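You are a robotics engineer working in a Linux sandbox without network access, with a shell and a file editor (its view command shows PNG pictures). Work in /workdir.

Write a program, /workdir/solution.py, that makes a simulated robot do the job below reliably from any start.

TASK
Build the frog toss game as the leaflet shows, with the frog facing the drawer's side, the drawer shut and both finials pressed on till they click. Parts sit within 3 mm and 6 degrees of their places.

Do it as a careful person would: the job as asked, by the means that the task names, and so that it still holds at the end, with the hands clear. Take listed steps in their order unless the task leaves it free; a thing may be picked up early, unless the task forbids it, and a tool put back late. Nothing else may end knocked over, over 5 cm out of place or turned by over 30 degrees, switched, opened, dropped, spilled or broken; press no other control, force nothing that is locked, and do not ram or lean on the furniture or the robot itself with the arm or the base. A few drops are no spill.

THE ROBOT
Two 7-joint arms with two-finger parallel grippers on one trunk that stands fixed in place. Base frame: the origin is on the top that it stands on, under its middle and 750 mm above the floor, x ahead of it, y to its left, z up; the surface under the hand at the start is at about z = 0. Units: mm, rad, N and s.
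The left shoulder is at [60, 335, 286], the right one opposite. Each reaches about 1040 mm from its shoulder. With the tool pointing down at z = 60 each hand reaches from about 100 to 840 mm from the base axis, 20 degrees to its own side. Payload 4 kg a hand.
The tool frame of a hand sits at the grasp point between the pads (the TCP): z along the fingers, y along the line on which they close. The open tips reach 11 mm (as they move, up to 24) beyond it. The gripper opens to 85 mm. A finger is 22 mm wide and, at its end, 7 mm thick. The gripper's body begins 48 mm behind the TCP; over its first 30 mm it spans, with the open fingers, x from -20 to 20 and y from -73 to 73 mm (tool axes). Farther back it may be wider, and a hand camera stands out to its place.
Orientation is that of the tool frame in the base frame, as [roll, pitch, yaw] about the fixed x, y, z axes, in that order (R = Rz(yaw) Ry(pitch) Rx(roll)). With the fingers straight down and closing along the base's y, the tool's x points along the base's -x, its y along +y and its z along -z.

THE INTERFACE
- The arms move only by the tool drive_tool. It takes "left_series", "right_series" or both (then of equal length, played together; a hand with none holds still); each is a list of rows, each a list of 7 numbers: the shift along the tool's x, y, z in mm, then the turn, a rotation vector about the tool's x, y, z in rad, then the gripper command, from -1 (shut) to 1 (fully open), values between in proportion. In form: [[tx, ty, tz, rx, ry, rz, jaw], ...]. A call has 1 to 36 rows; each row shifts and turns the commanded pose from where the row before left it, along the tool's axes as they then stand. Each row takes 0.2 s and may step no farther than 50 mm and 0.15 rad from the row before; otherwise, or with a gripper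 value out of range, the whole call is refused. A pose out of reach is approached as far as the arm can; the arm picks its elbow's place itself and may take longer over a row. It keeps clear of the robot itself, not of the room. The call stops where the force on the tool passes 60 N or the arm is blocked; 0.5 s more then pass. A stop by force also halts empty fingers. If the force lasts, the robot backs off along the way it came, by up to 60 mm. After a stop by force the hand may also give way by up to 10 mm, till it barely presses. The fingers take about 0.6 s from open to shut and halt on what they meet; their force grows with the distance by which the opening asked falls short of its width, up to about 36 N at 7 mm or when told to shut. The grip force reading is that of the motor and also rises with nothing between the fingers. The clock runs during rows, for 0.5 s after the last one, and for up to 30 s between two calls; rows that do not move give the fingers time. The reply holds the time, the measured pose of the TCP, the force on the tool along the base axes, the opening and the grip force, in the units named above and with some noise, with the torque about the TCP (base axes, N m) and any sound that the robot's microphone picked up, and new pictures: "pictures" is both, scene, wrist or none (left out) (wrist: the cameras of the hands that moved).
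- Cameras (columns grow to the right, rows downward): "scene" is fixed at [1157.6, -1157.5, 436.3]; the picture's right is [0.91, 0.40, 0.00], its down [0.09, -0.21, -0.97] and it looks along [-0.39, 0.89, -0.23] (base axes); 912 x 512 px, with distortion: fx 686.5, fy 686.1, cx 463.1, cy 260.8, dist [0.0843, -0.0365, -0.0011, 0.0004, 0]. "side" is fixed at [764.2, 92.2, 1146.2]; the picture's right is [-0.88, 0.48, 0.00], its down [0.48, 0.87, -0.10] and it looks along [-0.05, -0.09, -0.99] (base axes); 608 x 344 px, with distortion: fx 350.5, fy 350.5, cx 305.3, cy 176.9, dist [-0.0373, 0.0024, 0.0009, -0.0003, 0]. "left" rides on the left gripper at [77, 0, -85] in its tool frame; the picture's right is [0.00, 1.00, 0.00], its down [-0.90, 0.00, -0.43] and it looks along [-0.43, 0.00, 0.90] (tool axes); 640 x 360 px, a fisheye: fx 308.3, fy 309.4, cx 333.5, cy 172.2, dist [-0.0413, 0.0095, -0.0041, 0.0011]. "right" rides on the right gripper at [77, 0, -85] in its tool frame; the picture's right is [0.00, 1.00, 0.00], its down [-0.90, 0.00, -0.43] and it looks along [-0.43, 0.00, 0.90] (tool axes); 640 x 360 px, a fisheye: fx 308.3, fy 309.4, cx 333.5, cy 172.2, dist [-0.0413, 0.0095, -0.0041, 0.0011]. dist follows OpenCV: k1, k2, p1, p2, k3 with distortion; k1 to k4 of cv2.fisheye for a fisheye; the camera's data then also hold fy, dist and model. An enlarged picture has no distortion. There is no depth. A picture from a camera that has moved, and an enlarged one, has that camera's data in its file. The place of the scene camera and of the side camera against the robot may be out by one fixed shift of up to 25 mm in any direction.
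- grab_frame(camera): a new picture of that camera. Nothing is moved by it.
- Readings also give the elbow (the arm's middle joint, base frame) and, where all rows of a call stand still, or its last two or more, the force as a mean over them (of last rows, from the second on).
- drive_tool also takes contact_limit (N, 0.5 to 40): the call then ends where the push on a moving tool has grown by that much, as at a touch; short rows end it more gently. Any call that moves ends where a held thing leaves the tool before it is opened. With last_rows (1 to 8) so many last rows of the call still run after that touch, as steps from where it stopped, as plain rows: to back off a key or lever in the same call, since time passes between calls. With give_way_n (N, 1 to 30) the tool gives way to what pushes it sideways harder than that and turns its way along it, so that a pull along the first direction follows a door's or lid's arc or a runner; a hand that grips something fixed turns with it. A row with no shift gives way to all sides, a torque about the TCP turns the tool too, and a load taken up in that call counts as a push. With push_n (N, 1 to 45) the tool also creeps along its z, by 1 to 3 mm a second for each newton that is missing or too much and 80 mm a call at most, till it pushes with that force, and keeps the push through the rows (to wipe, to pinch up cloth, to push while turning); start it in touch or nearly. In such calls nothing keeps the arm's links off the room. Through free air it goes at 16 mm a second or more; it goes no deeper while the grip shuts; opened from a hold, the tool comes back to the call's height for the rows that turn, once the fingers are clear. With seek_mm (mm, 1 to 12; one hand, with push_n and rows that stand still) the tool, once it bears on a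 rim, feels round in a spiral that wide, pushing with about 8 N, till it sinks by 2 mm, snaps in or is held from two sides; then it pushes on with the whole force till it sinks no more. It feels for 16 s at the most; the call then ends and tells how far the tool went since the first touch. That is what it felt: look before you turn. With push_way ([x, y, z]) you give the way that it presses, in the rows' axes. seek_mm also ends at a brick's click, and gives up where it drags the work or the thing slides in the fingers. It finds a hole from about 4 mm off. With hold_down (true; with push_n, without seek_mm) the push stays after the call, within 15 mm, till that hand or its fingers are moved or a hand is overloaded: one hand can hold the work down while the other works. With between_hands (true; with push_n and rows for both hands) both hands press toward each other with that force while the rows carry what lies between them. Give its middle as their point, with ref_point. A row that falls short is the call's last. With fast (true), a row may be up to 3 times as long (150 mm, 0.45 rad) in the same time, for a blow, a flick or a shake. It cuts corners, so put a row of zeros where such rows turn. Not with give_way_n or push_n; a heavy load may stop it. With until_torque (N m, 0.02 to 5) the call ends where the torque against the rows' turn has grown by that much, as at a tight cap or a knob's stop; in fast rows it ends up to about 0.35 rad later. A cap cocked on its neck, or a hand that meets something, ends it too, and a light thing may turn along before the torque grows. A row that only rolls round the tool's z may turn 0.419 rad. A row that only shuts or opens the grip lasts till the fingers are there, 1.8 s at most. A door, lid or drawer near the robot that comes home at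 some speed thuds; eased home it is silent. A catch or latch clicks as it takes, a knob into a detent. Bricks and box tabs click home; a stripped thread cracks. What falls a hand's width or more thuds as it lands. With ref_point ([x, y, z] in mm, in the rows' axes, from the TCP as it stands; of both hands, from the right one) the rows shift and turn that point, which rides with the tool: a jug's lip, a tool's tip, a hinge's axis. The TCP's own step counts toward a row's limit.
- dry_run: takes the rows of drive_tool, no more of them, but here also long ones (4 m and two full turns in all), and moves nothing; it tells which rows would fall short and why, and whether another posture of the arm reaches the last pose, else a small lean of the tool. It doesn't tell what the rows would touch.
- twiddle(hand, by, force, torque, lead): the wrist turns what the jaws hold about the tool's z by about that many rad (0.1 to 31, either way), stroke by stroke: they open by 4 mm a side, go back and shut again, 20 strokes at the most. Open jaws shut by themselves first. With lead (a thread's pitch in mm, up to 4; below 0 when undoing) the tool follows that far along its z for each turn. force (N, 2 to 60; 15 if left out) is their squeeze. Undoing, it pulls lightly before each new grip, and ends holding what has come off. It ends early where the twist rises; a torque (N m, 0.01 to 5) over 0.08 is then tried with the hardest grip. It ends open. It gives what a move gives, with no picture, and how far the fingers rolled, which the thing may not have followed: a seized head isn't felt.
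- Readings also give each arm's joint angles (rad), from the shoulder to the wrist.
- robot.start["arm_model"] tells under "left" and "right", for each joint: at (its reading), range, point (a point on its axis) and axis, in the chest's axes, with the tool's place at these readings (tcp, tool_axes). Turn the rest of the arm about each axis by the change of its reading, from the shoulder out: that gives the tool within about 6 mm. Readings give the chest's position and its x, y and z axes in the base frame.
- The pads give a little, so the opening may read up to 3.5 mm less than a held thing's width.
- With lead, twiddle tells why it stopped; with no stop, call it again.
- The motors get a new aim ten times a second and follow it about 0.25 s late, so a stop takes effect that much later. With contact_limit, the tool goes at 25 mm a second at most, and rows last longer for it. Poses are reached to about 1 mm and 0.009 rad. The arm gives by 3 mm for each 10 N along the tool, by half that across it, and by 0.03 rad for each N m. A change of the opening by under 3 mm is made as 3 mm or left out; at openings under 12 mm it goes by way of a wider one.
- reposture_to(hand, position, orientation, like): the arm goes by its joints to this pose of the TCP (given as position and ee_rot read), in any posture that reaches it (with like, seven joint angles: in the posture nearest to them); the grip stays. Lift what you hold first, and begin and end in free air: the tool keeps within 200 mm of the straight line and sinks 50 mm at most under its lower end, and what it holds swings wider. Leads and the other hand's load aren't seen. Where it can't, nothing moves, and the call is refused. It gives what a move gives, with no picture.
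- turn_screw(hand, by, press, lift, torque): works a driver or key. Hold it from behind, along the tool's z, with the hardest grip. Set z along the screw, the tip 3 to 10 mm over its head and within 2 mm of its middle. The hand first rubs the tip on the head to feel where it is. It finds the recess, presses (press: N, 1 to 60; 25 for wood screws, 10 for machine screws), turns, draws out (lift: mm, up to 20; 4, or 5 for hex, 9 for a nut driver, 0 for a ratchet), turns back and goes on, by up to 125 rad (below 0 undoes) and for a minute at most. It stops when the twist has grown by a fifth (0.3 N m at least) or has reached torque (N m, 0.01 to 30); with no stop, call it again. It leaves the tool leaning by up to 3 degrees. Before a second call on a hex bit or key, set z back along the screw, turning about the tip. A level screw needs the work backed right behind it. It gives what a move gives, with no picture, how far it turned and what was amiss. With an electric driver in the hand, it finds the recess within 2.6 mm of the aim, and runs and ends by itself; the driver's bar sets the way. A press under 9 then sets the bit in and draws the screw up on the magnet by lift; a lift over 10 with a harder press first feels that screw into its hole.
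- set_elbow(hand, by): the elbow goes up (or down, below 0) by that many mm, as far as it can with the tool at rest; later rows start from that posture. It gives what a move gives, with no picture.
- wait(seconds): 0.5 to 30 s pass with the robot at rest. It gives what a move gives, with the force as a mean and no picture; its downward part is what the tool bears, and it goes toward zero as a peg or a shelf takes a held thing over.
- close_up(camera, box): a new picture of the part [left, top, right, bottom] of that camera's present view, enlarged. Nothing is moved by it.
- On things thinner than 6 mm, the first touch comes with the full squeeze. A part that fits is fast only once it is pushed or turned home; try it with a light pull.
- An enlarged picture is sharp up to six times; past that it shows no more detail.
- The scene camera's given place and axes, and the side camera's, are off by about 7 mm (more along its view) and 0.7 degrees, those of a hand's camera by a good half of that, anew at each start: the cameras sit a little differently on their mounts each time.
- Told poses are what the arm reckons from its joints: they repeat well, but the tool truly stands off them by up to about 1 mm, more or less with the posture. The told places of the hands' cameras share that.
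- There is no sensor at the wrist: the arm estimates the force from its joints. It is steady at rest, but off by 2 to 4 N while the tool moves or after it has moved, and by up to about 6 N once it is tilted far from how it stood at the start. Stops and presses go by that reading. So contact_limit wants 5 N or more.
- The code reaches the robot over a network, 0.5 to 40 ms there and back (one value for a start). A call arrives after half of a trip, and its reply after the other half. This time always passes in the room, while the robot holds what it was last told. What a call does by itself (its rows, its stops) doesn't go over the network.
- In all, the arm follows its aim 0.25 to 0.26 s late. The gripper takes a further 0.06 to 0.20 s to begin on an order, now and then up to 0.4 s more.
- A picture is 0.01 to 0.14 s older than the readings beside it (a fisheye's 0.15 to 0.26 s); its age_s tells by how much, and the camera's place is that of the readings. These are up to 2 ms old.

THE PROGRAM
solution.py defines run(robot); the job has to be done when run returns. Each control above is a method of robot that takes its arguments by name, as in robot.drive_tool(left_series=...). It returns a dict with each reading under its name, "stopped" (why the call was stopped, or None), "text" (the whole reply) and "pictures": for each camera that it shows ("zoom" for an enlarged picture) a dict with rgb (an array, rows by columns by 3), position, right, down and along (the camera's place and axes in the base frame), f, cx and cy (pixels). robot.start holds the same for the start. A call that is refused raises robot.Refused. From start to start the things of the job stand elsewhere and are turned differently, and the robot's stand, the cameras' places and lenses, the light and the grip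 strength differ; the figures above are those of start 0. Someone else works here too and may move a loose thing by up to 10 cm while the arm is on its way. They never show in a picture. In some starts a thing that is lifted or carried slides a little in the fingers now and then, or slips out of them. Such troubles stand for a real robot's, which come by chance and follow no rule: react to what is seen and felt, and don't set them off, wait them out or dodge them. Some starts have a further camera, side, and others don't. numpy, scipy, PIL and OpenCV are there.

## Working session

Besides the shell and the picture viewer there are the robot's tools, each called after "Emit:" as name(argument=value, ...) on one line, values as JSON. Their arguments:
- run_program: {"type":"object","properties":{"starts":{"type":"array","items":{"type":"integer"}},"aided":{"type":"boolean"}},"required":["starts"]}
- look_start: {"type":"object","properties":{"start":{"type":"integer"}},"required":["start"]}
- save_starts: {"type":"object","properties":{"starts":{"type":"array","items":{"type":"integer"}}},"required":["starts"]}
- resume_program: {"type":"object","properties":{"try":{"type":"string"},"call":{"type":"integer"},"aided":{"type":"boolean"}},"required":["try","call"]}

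Start 0 reads:
clock: 0.0
left_position: [420.0, 185.0, 327.7]
left_ee_rot: [-3.141, -0.002, 3.14]
left_ft_force: [0.0, 0.0, 0.0]
left_torque: [-0.01, -0.01, -0.01]
left_gripper_width: 85.2
left_gripper_force: 0.0
left_joint angles: [0.044, 0.218, -0.421, 1.566, 0.089, 1.379, 2.67]
left_elbow: [149.1, 332.1, 696.9]
right_position: [431.0, -161.5, 295.8]
right_ee_rot: [3.141, 0.0, 3.138]
right_ft_force: [-0.1, 0.2, -0.3]
right_torque: [-0.06, -0.03, 0.0]
right_gripper_width: 85.2
right_gripper_force: 0.0
right_joint angles: [-0.134, 0.346, -0.771, 1.581, 0.246, 1.316, 2.468]
right_elbow: [196.0, -356.0, 683.0]
chest position: [-0.1, -0.1, 285.7]
chest axes: [[1.0, -0.0002, 0.0], [0.0002, 1.0, 0.0], [0.0, 0.0, 1.0]]
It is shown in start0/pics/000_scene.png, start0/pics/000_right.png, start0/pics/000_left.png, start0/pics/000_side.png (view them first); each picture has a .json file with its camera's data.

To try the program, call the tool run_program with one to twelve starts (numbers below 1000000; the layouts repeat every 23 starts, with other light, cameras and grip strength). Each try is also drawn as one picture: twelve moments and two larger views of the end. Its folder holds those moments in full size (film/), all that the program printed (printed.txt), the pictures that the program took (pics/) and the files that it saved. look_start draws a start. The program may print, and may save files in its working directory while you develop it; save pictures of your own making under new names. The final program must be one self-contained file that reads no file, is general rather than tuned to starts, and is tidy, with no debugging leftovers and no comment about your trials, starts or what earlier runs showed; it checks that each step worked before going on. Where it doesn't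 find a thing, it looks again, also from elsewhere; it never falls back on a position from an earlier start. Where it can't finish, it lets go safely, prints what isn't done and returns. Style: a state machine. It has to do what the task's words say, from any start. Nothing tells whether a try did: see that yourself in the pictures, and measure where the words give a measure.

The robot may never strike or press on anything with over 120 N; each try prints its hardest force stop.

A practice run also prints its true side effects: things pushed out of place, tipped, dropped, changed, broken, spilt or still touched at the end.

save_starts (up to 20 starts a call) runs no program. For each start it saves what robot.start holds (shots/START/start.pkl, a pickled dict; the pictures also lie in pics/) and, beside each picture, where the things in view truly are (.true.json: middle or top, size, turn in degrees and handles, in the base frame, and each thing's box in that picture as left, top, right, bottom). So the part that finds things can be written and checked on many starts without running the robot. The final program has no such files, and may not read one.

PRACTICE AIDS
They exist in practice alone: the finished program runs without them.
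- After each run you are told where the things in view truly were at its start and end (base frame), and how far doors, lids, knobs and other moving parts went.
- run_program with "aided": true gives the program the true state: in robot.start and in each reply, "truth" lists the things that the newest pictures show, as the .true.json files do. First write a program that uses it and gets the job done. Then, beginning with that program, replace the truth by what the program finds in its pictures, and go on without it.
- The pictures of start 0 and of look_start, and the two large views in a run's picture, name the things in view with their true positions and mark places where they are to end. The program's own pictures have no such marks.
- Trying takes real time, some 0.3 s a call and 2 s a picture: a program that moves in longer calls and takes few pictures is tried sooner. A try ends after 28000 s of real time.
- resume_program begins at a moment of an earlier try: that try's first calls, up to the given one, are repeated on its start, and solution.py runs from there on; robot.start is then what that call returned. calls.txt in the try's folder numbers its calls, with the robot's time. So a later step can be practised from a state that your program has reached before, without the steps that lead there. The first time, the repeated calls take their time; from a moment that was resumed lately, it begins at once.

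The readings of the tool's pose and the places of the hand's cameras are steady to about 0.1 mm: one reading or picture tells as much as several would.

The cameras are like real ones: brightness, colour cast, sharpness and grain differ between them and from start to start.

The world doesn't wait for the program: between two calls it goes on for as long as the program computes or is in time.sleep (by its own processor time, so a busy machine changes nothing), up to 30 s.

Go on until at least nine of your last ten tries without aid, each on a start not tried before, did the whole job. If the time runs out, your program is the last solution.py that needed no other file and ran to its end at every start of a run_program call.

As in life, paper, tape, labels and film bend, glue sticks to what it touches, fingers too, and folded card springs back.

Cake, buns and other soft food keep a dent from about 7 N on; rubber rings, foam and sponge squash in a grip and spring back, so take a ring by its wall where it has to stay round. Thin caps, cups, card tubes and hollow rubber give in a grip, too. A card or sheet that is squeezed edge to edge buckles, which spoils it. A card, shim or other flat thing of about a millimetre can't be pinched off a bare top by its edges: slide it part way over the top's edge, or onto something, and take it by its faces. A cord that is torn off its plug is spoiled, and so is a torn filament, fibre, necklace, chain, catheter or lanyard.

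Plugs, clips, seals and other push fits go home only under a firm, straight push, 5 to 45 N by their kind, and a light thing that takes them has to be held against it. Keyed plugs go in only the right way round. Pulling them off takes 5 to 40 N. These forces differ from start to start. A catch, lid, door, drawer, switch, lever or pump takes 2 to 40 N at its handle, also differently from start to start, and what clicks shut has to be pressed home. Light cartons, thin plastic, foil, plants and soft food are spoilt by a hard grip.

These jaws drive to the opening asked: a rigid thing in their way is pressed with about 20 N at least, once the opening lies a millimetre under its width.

```bash
cd /workdir; ls -laR . | head -60; cat start0/pics/*.json; nproc; free -g; python3 -V; pip list 2>/dev/null
```

```text
.:
total 16
drwxr-xr-x  4 agent agent 4096 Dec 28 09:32 .
drwxr-xr-x 22 root  root  4096 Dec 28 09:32 ..
drwxr-xr-x  2 agent agent 4096 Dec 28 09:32 pics
drwxr-xr-x  3 agent agent 4096 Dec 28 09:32 start0

./pics:
total 8
drwxr-xr-x 2 agent agent 4096 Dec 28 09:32 .
drwxr-xr-x 4 agent agent 4096 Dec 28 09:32 ..

./start0:
total 12
drwxr-xr-x 3 agent agent 4096 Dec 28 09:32 .
drwxr-xr-x 4 agent agent 4096 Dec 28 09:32 ..
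drwxr-xr-x 2 agent agent 4096 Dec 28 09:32 pics

./start0/pics:
total 1816
drwxr-xr-x 2 agent agent   4096 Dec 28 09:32 .
drwxr-xr-x 3 agent agent   4096 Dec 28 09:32 ..
-rw-r--r-- 1 agent agent    269 Jan  1  1970 000_left.json
-rw-r--r-- 1 agent agent 379145 Jan  1  1970 000_left.png
-rw-r--r-- 1 agent agent    272 Jan  1  1970 000_right.json
-rw-r--r-- 1 agent agent 378415 Jan  1  1970 000_right.png
-rw-r--r-- 1 agent agent    276 Jan  1  1970 000_scene.json
-rw-r--r-- 1 agent agent 706673 Jan  1  1970 000_scene.png
-rw-r--r-- 1 agent agent    274 Jan  1  1970 000_side.json
-rw-r--r-- 1 agent agent 360814 Jan  1  1970 000_side.png
{"position": [344.0, 185.5, 412.1], "right": [0.0018, 1.0, -0.0006], "down": [0.904, -0.0013, 0.4275], "along": [0.4275, -0.0013, -0.904], "f": 308.3, "cx": 333.5, "cy": 172.2, "fy": 309.4, "dist": [-0.0413, 0.0095, -0.0041, 0.0011], "model": "fisheye", "age_s": 0.229}{"position": [353.9, -161.2, 379.7], "right": [0.0022, 1.0, -0.0002], "down": [0.9035, -0.0018, 0.4286], "along": [0.4286, -0.0011, -0.9035], "f": 308.3, "cx": 333.5, "cy": 172.2, "fy": 309.4, "dist": [-0.0413, 0.0095, -0.0041, 0.0011], "model": "fisheye", "age_s": 0.239}{"position": [1157.6, -1157.5, 436.3], "right": [0.9145, 0.4045, 0.0], "down": [0.0945, -0.2137, -0.9723], "along": [-0.3933, 0.8892, -0.2336], "f": 686.5, "cx": 463.1, "cy": 260.8, "fy": 686.1, "dist": [0.0843, -0.0365, -0.0011, 0.0004, 0], "model": "radial", "age_s": 0.117}{"position": [764.2, 92.2, 1146.2], "right": [-0.8765, 0.4813, 0.0], "down": [0.4789, 0.8721, -0.1006], "along": [-0.0484, -0.0882, -0.9949], "f": 350.5, "cx": 305.3, "cy": 176.9, "fy": 350.5, "dist": [-0.0373, 0.0024, 0.0009, -0.0003, 0], "model": "radial", "age_s": 0.083}2
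               total        used        free      shared  buff/cache   available
Mem:               3           0           3           0           0           3
Swap:              0           0           0
Python 3.13.15
```

View /workdir/start0/pics/000_scene.png

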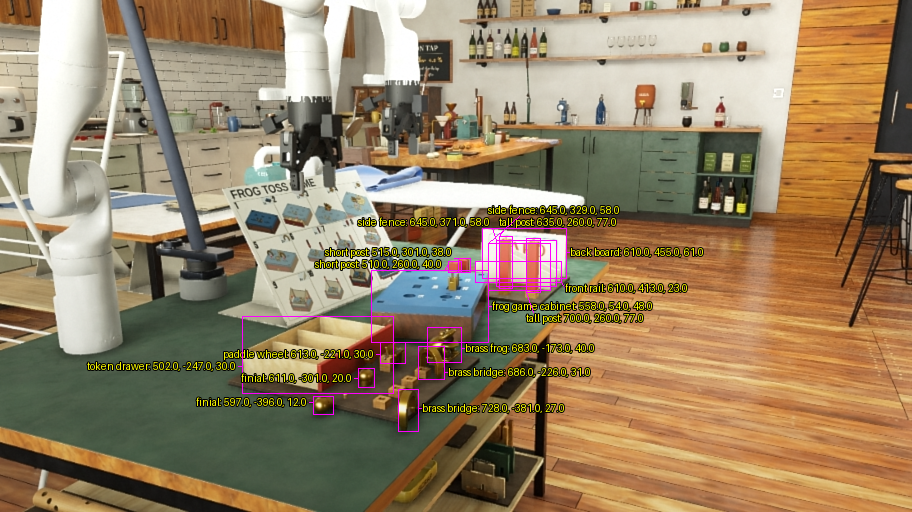

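View /workdir/start0/pics/000_right.png

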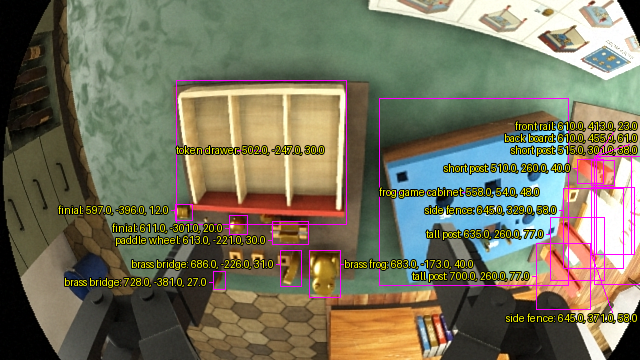

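View /workdir/start0/pics/000_left.png

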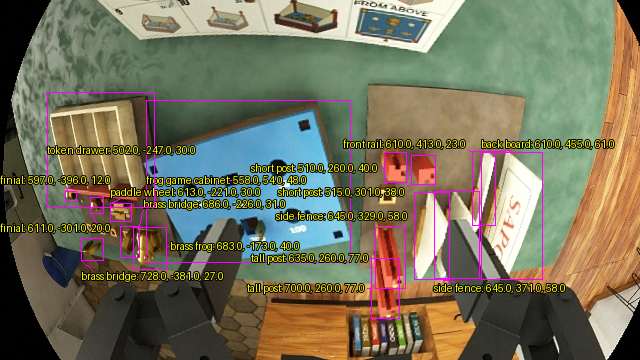

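View /workdir/start0/pics/000_side.png

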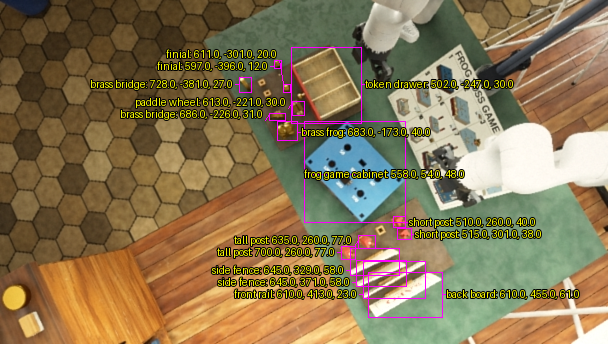

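Emit:
save_starts(starts=[0,1,2,3,4,5,6,7,8,9,10,11])

```text
shots/0: start.pkl, pics/000_scene.true.json, pics/000_right.true.json, pics/000_left.true.json, pics/000_side.true.json
shots/1: start.pkl, pics/000_scene.true.json, pics/000_right.true.json, pics/000_left.true.json, pics/000_side.true.json
shots/2: start.pkl, pics/000_scene.true.json, pics/000_right.true.json, pics/000_left.true.json, pics/000_side.true.json
shots/3: start.pkl, pics/000_scene.true.json, pics/000_right.true.json, pics/000_left.true.json, pics/000_side.true.json
shots/4: start.pkl, pics/000_scene.true.json, pics/000_right.true.json, pics/000_left.true.json, pics/000_side.true.json
shots/5: start.pkl, pics/000_scene.true.json, pics/000_right.true.json, pics/000_left.true.json, pics/000_side.true.json
shots/6: start.pkl, pics/000_scene.true.json, pics/000_right.true.json, pics/000_left.true.json, pics/000_side.true.json
shots/7: start.pkl, pics/000_scene.true.json, pics/000_right.true.json, pics/000_left.true.json, pics/000_side.true.json
shots/8: start.pkl, pics/000_scene.true.json, pics/000_right.true.json, pics/000_left.true.json, pics/000_side.true.json
shots/9: start.pkl, pics/000_scene.true.json, pics/000_right.true.json, pics/000_left.true.json, pics/000_side.true.json
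shots/10: start.pkl, pics/000_scene.true.json, pics/000_right.true.json, pics/000_left.true.json, pics/000_side.true.json
shots/11: start.pkl, pics/000_scene.true.json, pics/000_right.true.json, pics/000_left.true.json, pics/000_side.true.json
```

```bash
cd /workdir; ls -R shots | head -40; python3 -c "
import numpy, scipy, cv2, PIL
print(numpy.__version__, scipy.__version__, cv2.__version__, PIL.__version__)"; python3 -c "import matplotlib" ; which gcc g++ cc
```

```text
shots:
0
1
10
11
2
3
4
5
6
7
8
9

shots/0:
pics
start.pkl

shots/0/pics:
000_left.json
000_left.png
000_left.true.json
000_right.json
000_right.png
000_right.true.json
000_scene.json
000_scene.png
000_scene.true.json
000_side.json
000_side.png
000_side.true.json

shots/1:
pics
start.pkl

shots/1/pics:
000_left.json
000_left.png
000_left.true.json
2.3.5 1.16.1 4.12.0 12.3.0Traceback (most recent call last):
  File "<string>", line 1, in <module>
    import matplotlib
ModuleNotFoundError: No module named 'matplotlib'
which: no gcc in (/usr/local/sbin:/usr/local/bin:/usr/sbin:/usr/bin:/sbin:/bin)
which: no g++ in (/usr/local/sbin:/usr/local/bin:/usr/sbin:/usr/bin:/sbin:/bin)
which: no cc in (/usr/local/sbin:/usr/local/bin:/usr/sbin:/usr/bin:/sbin:/bin)
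```

```bash
cd /workdir; cat shots/0/pics/000_scene.true.json; echo; python3 -c "
import pickle
s=pickle.load(open('shots/0/start.pkl','rb'))
for k,v in s.items():
    if k=='pictures':
        for c,p in v.items(): print(c,{a:(b.shape if hasattr(b,'shape') else b) for a,b in p.items()})
    else: print(k,repr(v))
"
```

```text
{"time_s": 0.0, "things": [{"name": "frog game cabinet", "centre": [558.0, 54.0, 48.0], "size": [260.0, 190.0, 96.0], "yaw": 105.0, "tilt": 0, "foot_top_z": [0.0, 96.0], "box": [371, 270, 488, 342]}, {"name": "short post", "centre": [510.0, 260.0, 40.0], "size": [22.0, 22.0, 60.0], "yaw": 90.0, "tilt": 0, "foot_top_z": [10.0, 70.0], "box": [448, 261, 461, 272]}, {"name": "short post", "centre": [515.0, 301.0, 38.0], "size": [22.0, 22.0, 60.0], "yaw": 5.0, "tilt": 0, "foot_top_z": [8.0, 68.0], "box": [458, 258, 470, 272]}, {"name": "tall post", "centre": [635.0, 260.0, 77.0], "size": [22.0, 22.0, 133.0], "yaw": 90.0, "tilt": 0, "foot_top_z": [10.0, 143.0], "box": [499, 236, 512, 288]}, {"name": "tall post", "centre": [700.0, 260.0, 77.0], "size": [22.0, 22.0, 133.0], "yaw": 90.0, "tilt": 0, "foot_top_z": [10.0, 143.0], "box": [526, 238, 540, 292]}, {"name": "back board", "centre": [610.0, 455.0, 61.0], "size": [221.0, 6.0, 106.0], "yaw": 180.0, "tilt": 0, "foot_top_z": [8.0, 114.0], "box": [482, 228, 566, 278]}, {"name": "front rail", "centre": [610.0, 413.0, 23.0], "size": [221.0, 6.0, 30.0], "yaw": 180.0, "tilt": 0, "foot_top_z": [8.0, 38.0], "box": [475, 261, 561, 282]}, {"name": "side fence", "centre": [645.0, 371.0, 58.0], "size": [151.0, 6.0, 100.0], "yaw": 180.0, "tilt": 0, "foot_top_z": [8.0, 108.0], "box": [496, 240, 556, 286]}, {"name": "side fence", "centre": [645.0, 329.0, 58.0], "size": [151.0, 6.0, 100.0], "yaw": 180.0, "tilt": 0, "foot_top_z":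 [8.0, 108.0], "box": [488, 243, 550, 290]}, {"name": "brass bridge", "centre": [728.0, -381.0, 27.0], "size": [51.0, 12.0, 46.0], "yaw": -81.0, "tilt": 11, "foot_top_z": [0.0, 55.0], "box": [398, 389, 418, 431]}, {"name": "brass bridge", "centre": [686.0, -226.0, 31.0], "size": [51.0, 12.0, 46.0], "yaw": 155.0, "tilt": 0, "foot_top_z": [8.0, 55.0], "box": [418, 346, 444, 379]}, {"name": "brass frog", "centre": [683.0, -173.0, 40.0], "size": [46.0, 58.0, 58.0], "yaw": 88.0, "tilt": 0, "foot_top_z": [11.0, 70.0], "box": [427, 327, 461, 362]}, {"name": "paddle wheel", "centre": [613.0, -221.0, 30.0], "size": [52.0, 32.0, 32.0], "yaw": 88.0, "tilt": 15, "foot_top_z": [11.0, 50.0], "box": [380, 342, 405, 363]}, {"name": "token drawer", "centre": [502.0, -247.0, 30.0], "size": [210.0, 183.0, 44.0], "yaw": 88.0, "tilt": 0, "foot_top_z": [8.0, 52.0], "box": [242, 316, 393, 393]}, {"name": "finial", "centre": [597.0, -396.0, 12.0], "size": [24.0, 24.0, 24.0], "yaw": -4.0, "tilt": 82, "foot_top_z": [-2.0, 25.0], "box": [313, 396, 333, 414]}, {"name": "finial", "centre": [611.0, -301.0, 20.0], "size": [24.0, 24.0, 24.0], "yaw": 88.0, "tilt": 0, "foot_top_z": [8.0, 32.0], "box": [358, 368, 374, 387]}]}
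stopped None
text 'clock: 0.0\nleft_position: [420.0, 185.0, 327.7]\nleft_ee_rot: [-3.141, -0.002, 3.14]\nleft_ft_force: [0.0, 0.0, 0.0]\nleft_torque: [-0.01, -0.01, -0.01]\nleft_gripper_width: 85.2\nleft_gripper_force: 0.0\nleft_joint angles: [0.044, 0.218, -0.421, 1.566, 0.089, 1.379, 2.67]\nleft_elbow: [149.1, 332.1, 696.9]\nright_position: [431.0, -161.5, 295.8]\nright_ee_rot: [3.141, 0.0, 3.138]\nright_ft_force: [-0.1, 0.2, -0.3]\nright_torque: [-0.06, -0.03, 0.0]\nright_gripper_width: 85.2\nright_gripper_force: 0.0\nright_joint angles: [-0.134, 0.346, -0.771, 1.581, 0.246, 1.316, 2.468]\nright_elbow: [196.0, -356.0, 683.0]\nchest position: [-0.1, -0.1, 285.7]\nchest axes: [[1.0, -0.0002, 0.0], [0.0002, 1.0, 0.0], [0.0, 0.0, 1.0]]'
clock 0.0
left_position [420.0, 185.0, 327.7]
left_ee_rot [-3.141, -0.002, 3.14]
left_ft_force [0.0, 0.0, 0.0]
left_torque [-0.01, -0.01, -0.01]
left_gripper_width 85.2
left_gripper_force 0.0
left_joint angles [0.044, 0.218, -0.421, 1.566, 0.089, 1.379, 2.67]
left_elbow [149.1, 332.1, 696.9]
right_position [431.0, -161.5, 295.8]
right_ee_rot [3.141, 0.0, 3.138]
right_ft_force [-0.1, 0.2, -0.3]
right_torque [-0.06, -0.03, 0.0]
right_gripper_width 85.2
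right_gripper_force 0.0
right_joint angles [-0.134, 0.346, -0.771, 1.581, 0.246, 1.316, 2.468]
right_elbow [196.0, -356.0, 683.0]
chest position [-0.1, -0.1, 285.7]
chest axes [[1.0, -0.0002, 0.0], [0.0002, 1.0, 0.0], [0.0, 0.0, 1.0]]
scene {'position': (3,), 'right': (3,), 'down': (3,), 'along': (3,), 'f': 686.5, 'cx': 463.1, 'cy': 260.8, 'fy': 686.1, 'dist': (5,), 'model': 'radial', 'age_s': 0.117, 'rgb': (512, 912, 3)}
right {'position': (3,), 'right': (3,), 'down': (3,), 'along': (3,), 'f': 308.3, 'cx': 333.5, 'cy': 172.2, 'fy': 309.4, 'dist': (4,), 'model': 'fisheye', 'age_s': 0.239, 'rgb': (360, 640, 3)}
left {'position': (3,), 'right': (3,), 'down': (3,), 'along': (3,), 'f': 308.3, 'cx': 333.5, 'cy': 172.2, 'fy': 309.4, 'dist': (4,), 'model': 'fisheye', 'age_s': 0.229, 'rgb': (360, 640, 3)}
side {'position': (3,), 'right': (3,), 'down': (3,), 'along': (3,), 'f': 350.5, 'cx': 305.3, 'cy': 176.9, 'fy': 350.5, 'dist': (5,), 'model': 'radial', 'age_s': 0.083, 'rgb': (344, 608, 3)}
arm_model {'left': {'at': [0.04416, 0.21834, -0.42115, 1.56504, 0.08919, 1.37864, 2.67018], 'range': [[-3.05433, 3.05433], [-2.19911, 2.19911], [-3.05433, 3.05433], [0.03491, 2.53073], [-3.05433, 3.05433], [-2.04204, 2.04204], [-3.05433, 3.05433]], 'point': [[60.0, 330.0, -128.3], [60.2, 335.4, 0.0], [106.0, 339.7, 205.4], [148.7, 332.0, 411.4], [328.0, 233.0, 371.9], [420.4, 185.4, 351.6], [420.1, 185.2, 184.1]], 'axis': [[0.0, 0.0, -1.0], [0.0441, 0.999, 0.0], [0.2163, -0.0095, 0.9763], [0.4389, 0.8942, -0.0885], [0.8733, -0.4477, -0.1921], [0.456, 0.89, -0.0011], [-0.0015, -0.0004, -1.0]], 'slides': [False, False, False, False, False, False, False], 'tcp': [419.9, 185.1, 42.1], 'tool_axes': [[-1.0, 0.002, 0.0015], [0.002, 1.0, -0.0004], [-0.0015, -0.0004, -1.0]]}, 'right': {'at': [-0.13439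, 0.34627, -0.77144, 1.5804, 0.24662, 1.31598, 2.46877], 'range': [[-3.05433, 3.05433], [-2.19911, 2.19911], [-3.05433, 3.05433], [0.03491, 2.53073], [-3.05433, 3.05433], [-2.04204, 2.04204], [-3.05433, 3.05433]], 'point': [[60.0, -330.0, -128.3], [59.3, -335.3, 0.0], [129.2, -351.2, 197.9], [196.4, -355.7, 397.3], [350.9, -225.3, 346.3], [431.2, -161.5, 319.5], [431.0, -161.4, 152.1]], 'axis': [[0.0, 0.0, 1.0], [0.1339, 0.991, 0.0], [-0.3363, 0.0454, -0.9407], [-0.5539, 0.7983, 0.2366], [-0.7584, -0.601, 0.2523], [-0.621, 0.7838, 0.0003], [0.0004, -0.0001, 1.0]], 'slides': [False, False, False, False, False, False, False], 'tcp': [430.9, -161.4, 10.0], 'tool_axes': [[-1.0, 0.0028, 0.0004], [0.0028, 1.0, 0.0001], [-0.0004, 0.0001, -1.0]]}}
```

Emit:
save_starts(starts=[12,13,14,15,16,17,18,19,20,21,22])

```text
shots/12: start.pkl, pics/000_scene.true.json, pics/000_right.true.json, pics/000_left.true.json, pics/000_side.true.json
shots/13: start.pkl, pics/000_scene.true.json, pics/000_right.true.json, pics/000_left.true.json, pics/000_side.true.json
shots/14: start.pkl, pics/000_scene.true.json, pics/000_right.true.json, pics/000_left.true.json, pics/000_side.true.json
shots/15: start.pkl, pics/000_scene.true.json, pics/000_right.true.json, pics/000_left.true.json, pics/000_side.true.json
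shots/16: start.pkl, pics/000_scene.true.json, pics/000_right.true.json, pics/000_left.true.json, pics/000_side.true.json
shots/17: start.pkl, pics/000_scene.true.json, pics/000_right.true.json, pics/000_left.true.json, pics/000_side.true.json
shots/18: start.pkl, pics/000_scene.true.json, pics/000_right.true.json, pics/000_left.true.json, pics/000_side.true.json
shots/19: start.pkl, pics/000_scene.true.json, pics/000_right.true.json, pics/000_left.true.json, pics/000_side.true.json
shots/20: start.pkl, pics/000_scene.true.json, pics/000_right.true.json, pics/000_left.true.json, pics/000_side.true.json
shots/21: start.pkl, pics/000_scene.true.json, pics/000_right.true.json, pics/000_left.true.json, pics/000_side.true.json
shots/22: start.pkl, pics/000_scene.true.json, pics/000_right.true.json, pics/000_left.true.json, pics/000_side.true.json
```

```bash
cd /workdir; python3 -c "
import json,glob,pickle
for i in range(23):
    s=pickle.load(open(f'shots/{i}/start.pkl','rb'))
    d={}
    for f in sorted(glob.glob(f'shots/{i}/pics/*.true.json')):
        for t in json.load(open(f))['things']:
            d[(t['name'],tuple(t['centre']))]=t
    print('==',i,list(s['pictures']),s['left_position'],s['right_position'],s['chest position'], s['pictures']['scene']['position'])
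    for k,t in sorted(d.items()):
        print('  ',t['name'],t['centre'],t['size'],t['yaw'],t['tilt'],t['foot_top_z'], {a:b for a,b in t.items() if a not in ('name','centre','size','yaw','tilt','foot_top_z','box')} or '')
" > alltruth.txt; head -150 alltruth.txt
```

```text
== 0 ['scene', 'right', 'left', 'side'] [420.0, 185.0, 327.7] [431.0, -161.5, 295.8] [-0.1, -0.1, 285.7] [ 1157.6 -1157.5   436.3]
   back board [610.0, 455.0, 61.0] [221.0, 6.0, 106.0] 180.0 0 [8.0, 114.0] 
   brass bridge [686.0, -226.0, 31.0] [51.0, 12.0, 46.0] 155.0 0 [8.0, 55.0] 
   brass bridge [728.0, -381.0, 27.0] [51.0, 12.0, 46.0] -81.0 11 [0.0, 55.0] 
   brass frog [683.0, -173.0, 40.0] [46.0, 58.0, 58.0] 88.0 0 [11.0, 70.0] 
   finial [597.0, -396.0, 12.0] [24.0, 24.0, 24.0] -4.0 82 [-2.0, 25.0] 
   finial [611.0, -301.0, 20.0] [24.0, 24.0, 24.0] 88.0 0 [8.0, 32.0] 
   frog game cabinet [558.0, 54.0, 48.0] [260.0, 190.0, 96.0] 105.0 0 [0.0, 96.0] 
   front rail [610.0, 413.0, 23.0] [221.0, 6.0, 30.0] 180.0 0 [8.0, 38.0] 
   paddle wheel [613.0, -221.0, 30.0] [52.0, 32.0, 32.0] 88.0 15 [11.0, 50.0] 
   short post [510.0, 260.0, 40.0] [22.0, 22.0, 60.0] 90.0 0 [10.0, 70.0] 
   short post [515.0, 301.0, 38.0] [22.0, 22.0, 60.0] 5.0 0 [8.0, 68.0] 
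   side fence [645.0, 329.0, 58.0] [151.0, 6.0, 100.0] 180.0 0 [8.0, 108.0] 
   side fence [645.0, 371.0, 58.0] [151.0, 6.0, 100.0] 180.0 0 [8.0, 108.0] 
   tall post [635.0, 260.0, 77.0] [22.0, 22.0, 133.0] 90.0 0 [10.0, 143.0] 
   tall post [700.0, 260.0, 77.0] [22.0, 22.0, 133.0] 90.0 0 [10.0, 143.0] 
   token drawer [502.0, -247.0, 30.0] [210.0, 183.0, 44.0] 88.0 0 [8.0, 52.0] 
== 1 ['scene', 'right', 'left', 'side'] [352.0, 133.6, 373.5] [377.9, -262.6, 376.2] [-0.1, -0.0, 285.8] [1116.7 -703.9  407.4]
   back board [577.0, 404.0, 61.0] [221.0, 6.0, 106.0] 175.0 0 [8.0, 114.0] 
   brass bridge [587.0, -375.0, 31.0] [51.0, 12.0, 46.0] -30.0 0 [8.0, 55.0] 
   brass bridge [688.0, -274.0, 23.0] [51.0, 12.0, 46.0] 98.0 0 [0.0, 47.0] 
   brass frog [633.0, -225.0, 40.0] [46.0, 58.0, 58.0] 90.0 0 [11.0, 70.0] 
   finial [665.0, -335.0, 20.0] [24.0, 24.0, 24.0] 41.0 0 [8.0, 32.0] 
   finial [677.0, -446.0, 12.0] [24.0, 24.0, 24.0] -18.0 0 [0.0, 24.0] 
   frog game cabinet [457.0, -11.0, 48.0] [260.0, 190.0, 96.0] 148.0 0 [0.0, 96.0] 
   front rail [573.0, 363.0, 23.0] [221.0, 6.0, 30.0] 175.0 0 [8.0, 38.0] 
   paddle wheel [564.0, -275.0, 30.0] [52.0, 32.0, 32.0] 90.0 15 [11.0, 50.0] 
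   short post [427.0, 305.0, 38.0] [22.0, 22.0, 60.0] 135.0 0 [8.0, 68.0] 
   short post [560.0, 119.0, 11.0] [22.0, 22.0, 60.0] 52.0 90 [0.0, 22.0] 
   side fence [601.0, 276.0, 58.0] [151.0, 6.0, 100.0] 175.0 0 [8.0, 108.0] 
   side fence [604.0, 318.0, 58.0] [151.0, 6.0, 100.0] 175.0 0 [8.0, 108.0] 
   tall post [584.0, 208.0, 77.0] [22.0, 22.0, 133.0] 85.0 0 [10.0, 143.0] 
   tall post [649.0, 202.0, 77.0] [22.0, 22.0, 133.0] 85.0 0 [10.0, 143.0] 
   token drawer [454.0, -305.0, 30.0] [210.0, 183.0, 44.0] 90.0 0 [8.0, 52.0] 
== 2 ['scene', 'right', 'left', 'side'] [424.1, 177.4, 297.1] [424.9, -176.1, 365.8] [0.1, 0.0, 285.8] [1166.6  688.4  421.1]
   back board [552.0, 420.0, 61.0] [221.0, 6.0, 106.0] 180.0 0 [8.0, 114.0] 
   brass bridge [635.0, -332.0, 31.0] [51.0, 12.0, 46.0] -67.0 0 [8.0, 55.0] 
   brass bridge [644.0, -415.0, 27.0] [51.0, 12.0, 46.0] 133.0 11 [0.0, 55.0] 
   brass frog [631.0, -196.0, 37.0] [46.0, 58.0, 58.0] 17.0 0 [8.0, 67.0] 
   finial [586.0, -432.0, 20.0] [24.0, 24.0, 24.0] -162.0 0 [8.0, 32.0] 
   finial [634.0, -281.0, 20.0] [24.0, 24.0, 24.0] 85.0 0 [8.0, 32.0] 
   frog game cabinet [461.0, 22.0, 48.0] [260.0, 190.0, 96.0] 10.0 0 [0.0, 96.0] 
   front rail [552.0, 378.0, 23.0] [221.0, 6.0, 30.0] 180.0 0 [8.0, 38.0] 
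   paddle wheel [529.0, -271.0, 30.0] [52.0, 32.0, 32.0] 88.0 15 [11.0, 50.0] 
   short post [441.0, 352.0, 38.0] [22.0, 22.0, 60.0] 83.0 0 [8.0, 68.0] 
   short post [480.0, 284.0, 38.0] [22.0, 22.0, 60.0] -78.0 0 [8.0, 68.0] 
   side fence [586.0, 294.0, 58.0] [151.0, 6.0, 100.0] 180.0 0 [8.0, 108.0] 
   side fence [586.0, 336.0, 58.0] [151.0, 6.0, 100.0] 180.0 0 [8.0, 108.0] 
   tall post [575.0, 225.0, 77.0] [22.0, 22.0, 133.0] 90.0 0 [10.0, 143.0] 
   tall post [640.0, 224.0, 77.0] [22.0, 22.0, 133.0] 90.0 0 [10.0, 143.0] 
   token drawer [418.0, -297.0, 30.0] [210.0, 183.0, 44.0] 88.0 0 [8.0, 52.0] 
== 3 ['scene', 'right', 'left', 'side'] [359.5, 111.1, 373.1] [479.9, -254.2, 297.8] [-0.0, 0.0, 285.8] [1417.7  576.7  370.2]
   back board [586.0, 444.0, 61.0] [221.0, 6.0, 106.0] 177.0 0 [8.0, 114.0] 
   brass bridge [672.0, -254.0, 34.0] [51.0, 12.0, 46.0] 90.0 0 [11.0, 58.0] 
   brass bridge [693.0, -393.0, 27.0] [51.0, 12.0, 46.0] 66.0 11 [0.0, 55.0] 
   brass frog [749.0, -180.0, 30.0] [46.0, 58.0, 58.0] -27.0 35 [-7.0, 67.0] 
   finial [598.0, -397.0, 12.0] [24.0, 24.0, 24.0] 107.0 0 [0.0, 24.0] 
   finial [715.0, -244.0, 20.0] [24.0, 24.0, 24.0] -104.0 0 [8.0, 32.0] 
   frog game cabinet [597.0, 57.0, 48.0] [260.0, 190.0, 96.0] -14.0 0 [0.0, 96.0] 
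   front rail [584.0, 402.0, 23.0] [221.0, 6.0, 30.0] 177.0 0 [8.0, 38.0] 
   paddle wheel [607.0, -219.0, 30.0] [52.0, 32.0, 32.0] 90.0 15 [11.0, 50.0] 
   short post [470.0, 282.0, 38.0] [22.0, 22.0, 60.0] -175.0 0 [8.0, 68.0] 
   short post [581.0, 476.0, 30.0] [22.0, 22.0, 60.0] -52.0 0 [0.0, 60.0] 
   side fence [614.0, 316.0, 58.0] [151.0, 6.0, 100.0] 177.0 0 [8.0, 108.0] 
   side fence [617.0, 358.0, 58.0] [151.0, 6.0, 100.0] 177.0 0 [8.0, 108.0] 
   tall post [601.0, 247.0, 77.0] [22.0, 22.0, 133.0] 87.0 0 [10.0, 143.0] 
   tall post [666.0, 244.0, 77.0] [22.0, 22.0, 133.0] 87.0 0 [10.0, 143.0] 
   token drawer [497.0, -248.0, 30.0] [210.0, 183.0, 44.0] 90.0 0 [8.0, 52.0] 
== 4 ['scene', 'right', 'left', 'side'] [423.4, 179.7, 365.2] [424.5, -176.2, 331.2] [-0.1, -0.0, 285.7] [994.1 842.3 434.4]
   back board [521.0, 433.0, 61.0] [221.0, 6.0, 106.0] 178.0 0 [8.0, 114.0] 
   brass bridge [665.0, -397.0, 27.0] [51.0, 12.0, 46.0] -63.0 11 [0.0, 55.0] 
   brass bridge [685.0, -281.0, 27.0] [51.0, 12.0, 46.0] -117.0 11 [0.0, 55.0] 
   brass frog [559.0, -139.0, 37.0] [46.0, 58.0, 58.0] -59.0 0 [8.0, 67.0] 
   finial [565.0, -305.0, 20.0] [24.0, 24.0, 24.0] 90.0 0 [8.0, 32.0] 
   finial [577.0, -398.0, 12.0] [24.0, 24.0, 24.0] -157.0 0 [0.0, 24.0] 
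   frog game cabinet [553.0, 59.0, 48.0] [260.0, 190.0, 96.0] 177.0 0 [0.0, 96.0] 
   front rail [519.0, 391.0, 23.0] [221.0, 6.0, 30.0] 178.0 0 [8.0, 38.0] 
   paddle wheel [564.0, -225.0, 30.0] [52.0, 32.0, 32.0] 90.0 15 [11.0, 50.0] 
   short post [356.0, 345.0, 38.0] [22.0, 22.0, 60.0] -76.0 0 [8.0, 68.0] 
   short post [480.0, 466.0, 30.0] [22.0, 22.0, 60.0] 90.0 0 [0.0, 60.0] 
   side fence [552.0, 306.0, 58.0] [151.0, 6.0, 100.0] 178.0 0 [8.0, 108.0] 
   side fence [553.0, 348.0, 58.0] [151.0, 6.0, 100.0] 178.0 0 [8.0, 108.0] 
   tall post [540.0, 238.0, 77.0] [22.0, 22.0, 133.0] 88.0 0 [10.0, 143.0] 
   tall post [605.0, 236.0, 77.0] [22.0, 22.0, 133.0] 88.0 0 [10.0, 143.0] 
   token drawer [411.0, -204.0, 30.0] [210.0, 183.0, 44.0] 86.0 0 [8.0, 52.0] 
== 5 ['scene', 'right', 'left', 'side'] [449.0, 101.3, 292.2] [370.7, -273.0, 339.2] [0.1, 0.0, 285.8] [1347.7  330.4  502. ]
   back board [591.0, 304.0, 61.0] [221.0, 6.0, 106.0] -175.0 0 [8.0, 114.0] 
   brass bridge [660.0, -463.0, 31.0] [51.0, 12.0, 46.0] -11.0 0 [8.0, 55.0] 
   brass bridge [666.0, -405.0, 34.0] [51.0, 12.0, 46.0] 88.0 0 [11.0, 58.0] 
   brass frog [741.0, -357.0, 30.0] [46.0, 58.0, 58.0] -113.0 24 [-8.0, 69.0] 
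   finial [599.0, -448.0, 20.0] [24.0, 24.0, 24.0] 88.0 0 [8.0, 32.0] 
   finial [642.0, -546.0, 12.0] [24.0, 24.0, 24.0] 179.0 0 [0.0, 24.0] 
   frog game cabinet [562.0, -90.0, 48.0] [260.0, 190.0, 96.0] -13.0 0 [0.0, 96.0] 
   front rail [595.0, 262.0, 23.0] [221.0, 6.0, 30.0] -175.0 0 [8.0, 38.0] 
   paddle wheel [602.0, -368.0, 30.0] [52.0, 32.0, 32.0] 88.0 15 [11.0, 50.0] 
   short post [489.0, 78.0, 38.0] [22.0, 22.0, 60.0] -103.0 0 [8.0, 68.0] 
   short post [656.0, 67.0, 30.0] [22.0, 22.0, 60.0] 176.0 0 [0.0, 60.0] 
   side fence [633.0, 223.0, 58.0] [151.0, 6.0, 100.0] -175.0 0 [8.0, 108.0] 
   side fence [637.0, 181.0, 58.0] [151.0, 6.0, 100.0] -175.0 0 [8.0, 108.0] 
   tall post [633.0, 112.0, 77.0] [22.0, 22.0, 133.0] 95.0 0 [10.0, 143.0] 
   tall post [697.0, 117.0, 77.0] [22.0, 22.0, 133.0] 95.0 0 [10.0, 143.0] 
   token drawer [491.0, -394.0, 30.0] [210.0, 183.0, 44.0] 88.0 0 [8.0, 52.0] 
== 6 ['scene', 'right', 'left', 'side'] [361.9, 102.8, 364.0] [457.7, -293.6, 329.3] [0.1, -0.0, 285.8] [1300.3  561.9  374.6]
   back board [572.0, 404.0, 61.0] [221.0, 6.0, 106.0] -179.0 0 [8.0, 114.0] 
   brass bridge [696.0, -417.0, 22.0] [51.0, 12.0, 46.0] -152.0 77 [6.0, 38.0] 
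   brass bridge [713.0, -306.0, 31.0] [51.0, 12.0, 46.0] -58.0 0 [8.0, 55.0] 
   brass frog [767.0, -219.0, 30.0] [46.0, 58.0, 58.0] 33.0 35 [-7.0, 67.0] 
   finial [503.0, -484.0, 13.0] [24.0, 24.0, 24.0] -162.0 143 [-7.0, 32.0] 
   finial [706.0, -358.0, 20.0] [24.0, 24.0, 24.0] 11.0 0 [8.0, 32.0] 
   frog game cabinet [554.0, 12.0, 48.0] [260.0, 190.0, 96.0] 16.0 0 [0.0, 96.0] 
   front rail [572.0, 362.0, 23.0] [221.0, 6.0, 30.0] -179.0 0 [8.0, 38.0] 
   paddle wheel [614.0, -276.0, 30.0] [52.0, 32.0, 32.0] 90.0 15 [11.0, 50.0] 
   short post [475.0, 319.0, 38.0] [22.0, 22.0, 60.0] 120.0 0 [8.0, 68.0] 
   short post [549.0, 243.0, 38.0] [22.0, 22.0, 60.0] 156.0 0 [8.0, 68.0] 
   side fence [608.0, 278.0, 58.0] [151.0, 6.0, 100.0] -179.0 0 [8.0, 108.0] 
   side fence [608.0, 320.0, 58.0] [151.0, 6.0, 100.0] -179.0 0 [8.0, 108.0] 
   tall post [599.0, 209.0, 77.0] [22.0, 22.0, 133.0] 91.0 0 [10.0, 143.0] 
   tall post [664.0, 210.0, 77.0] [22.0, 22.0, 133.0] 91.0 0 [10.0, 143.0] 
   token drawer [504.0, -305.0, 30.0] [210.0, 183.0, 44.0] 90.0 0 [8.0, 52.0] 
== 7 ['scene', 'right', 'left', 'side'] [360.1, 104.9, 354.5] [427.4, -170.2, 359.2] [-0.1, 0.0, 285.8] [ 807.3 -906.6  330.6]
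   back board [586.0, 410.0, 61.0] [221.0, 6.0, 106.0] 177.0 0 [8.0, 114.0] 
   brass bridge [674.0, -377.0, 31.0] [51.0, 12.0, 46.0] 79.0 0 [8.0, 55.0] 
   brass bridge [731.0, -325.0, 23.0] [51.0, 12.0, 46.0] -105.0 0 [0.0, 47.0] 
   brass frog [708.0, -188.0, 38.0] [46.0, 58.0, 58.0] -27.0 5 [6.0, 70.0] 
   finial [563.0, -428.0, 12.0] [24.0, 24.0, 24.0] -2.0 85 [-4.0, 27.0] 
   finial [603.0, -325.0, 20.0] [24.0, 24.0, 24.0] 89.0 0 [8.0, 32.0] 
   frog game cabinet [539.0, 14.0, 48.0] [260.0, 190.0, 96.0] -22.0 0 [0.0, 96.0] 
   front rail [584.0, 368.0, 23.0] [221.0, 6.0, 30.0] 177.0 0 [8.0, 38.0] 
   paddle wheel [604.0, -245.0, 30.0] [52.0, 32.0, 32.0] 89.0 15 [11.0, 50.0] 
   short post [446.0, 375.0, 38.0] [22.0, 22.0, 60.0] -24.0 0 [8.0, 68.0] 
   short post [671.0, 435.0, 30.0] [22.0, 22.0, 60.0] 166.0 0 [0.0, 60.0] 
   side fence [615.0, 282.0, 58.0] [151.0, 6.0, 100.0] 177.0 0 [8.0, 108.0] 
   side fence [617.0, 324.0, 58.0] [151.0, 6.0, 100.0] 177.0 0 [8.0, 108.0] 
   tall post [601.0, 214.0, 77.0] [22.0, 22.0, 133.0] 87.0 0 [10.0, 143.0] 
   tall post [666.0, 210.0, 77.0] [22.0, 22.0, 133.0] 87.0 0 [10.0, 143.0] 
   token drawer [493.0, -273.0, 30.0] [210.0, 183.0, 44.0] 89.0 0 [8.0, 52.0] 
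== 8 ['scene', 'right', 'left', 'side'] [436.0, 146.1, 306.0] [501.0, -210.3, 281.5] [-0.2, -0.2, 285.7] [1046.4  734.2  472.5]
   back board [601.0, 425.0, 61.0] [221.0, 6.0, 106.0] -171.0 0 [8.0, 114.0] 
   brass bridge [629.0, -413.0, 31.0] [51.0, 12.0, 46.0] 80.0 0 [8.0, 55.0] 
   brass bridge [635.0, -330.0, 31.0] [51.0, 12.0, 46.0] -80.0 0 [8.0, 55.0] 
   brass frog [729.0, -226.0, 28.0] [46.0, 58.0, 58.0] 58.0 24 [-11.0, 67.0] 
   finial [736.0, -347.0, 13.0] [24.0, 24.0, 24.0] 33.0 143 [-5.0, 31.0] 
   finial [738.0, -398.0, 12.0] [24.0, 24.0, 24.0] -149.0 180 [0.0, 24.0] 
   frog game cabinet [606.0, -8.0, 48.0] [260.0, 190.0, 96.0] -26.0 0 [0.0, 96.0] 
   front rail [608.0, 383.0, 23.0] [221.0, 6.0, 30.0] -171.0 0 [8.0, 38.0] 
   paddle wheel [587.0, -273.0, 30.0] [52.0, 32.0, 32.0] 89.0 15 [11.0, 50.0] 
   short post [483.0, 198.0, 38.0] [22.0, 22.0, 60.0] 154.0 0 [8.0, 68.0] 
   short post [563.0, 232.0, 38.0] [22.0, 22.0, 60.0] 120.0 0 [8.0, 68.0] 
   side fence [649.0, 347.0, 58.0] [151.0, 6.0, 100.0] -171.0 0 [8.0, 108.0] 
   side fence [655.0, 306.0, 58.0] [151.0, 6.0, 100.0] -171.0 0 [8.0, 108.0] 
```

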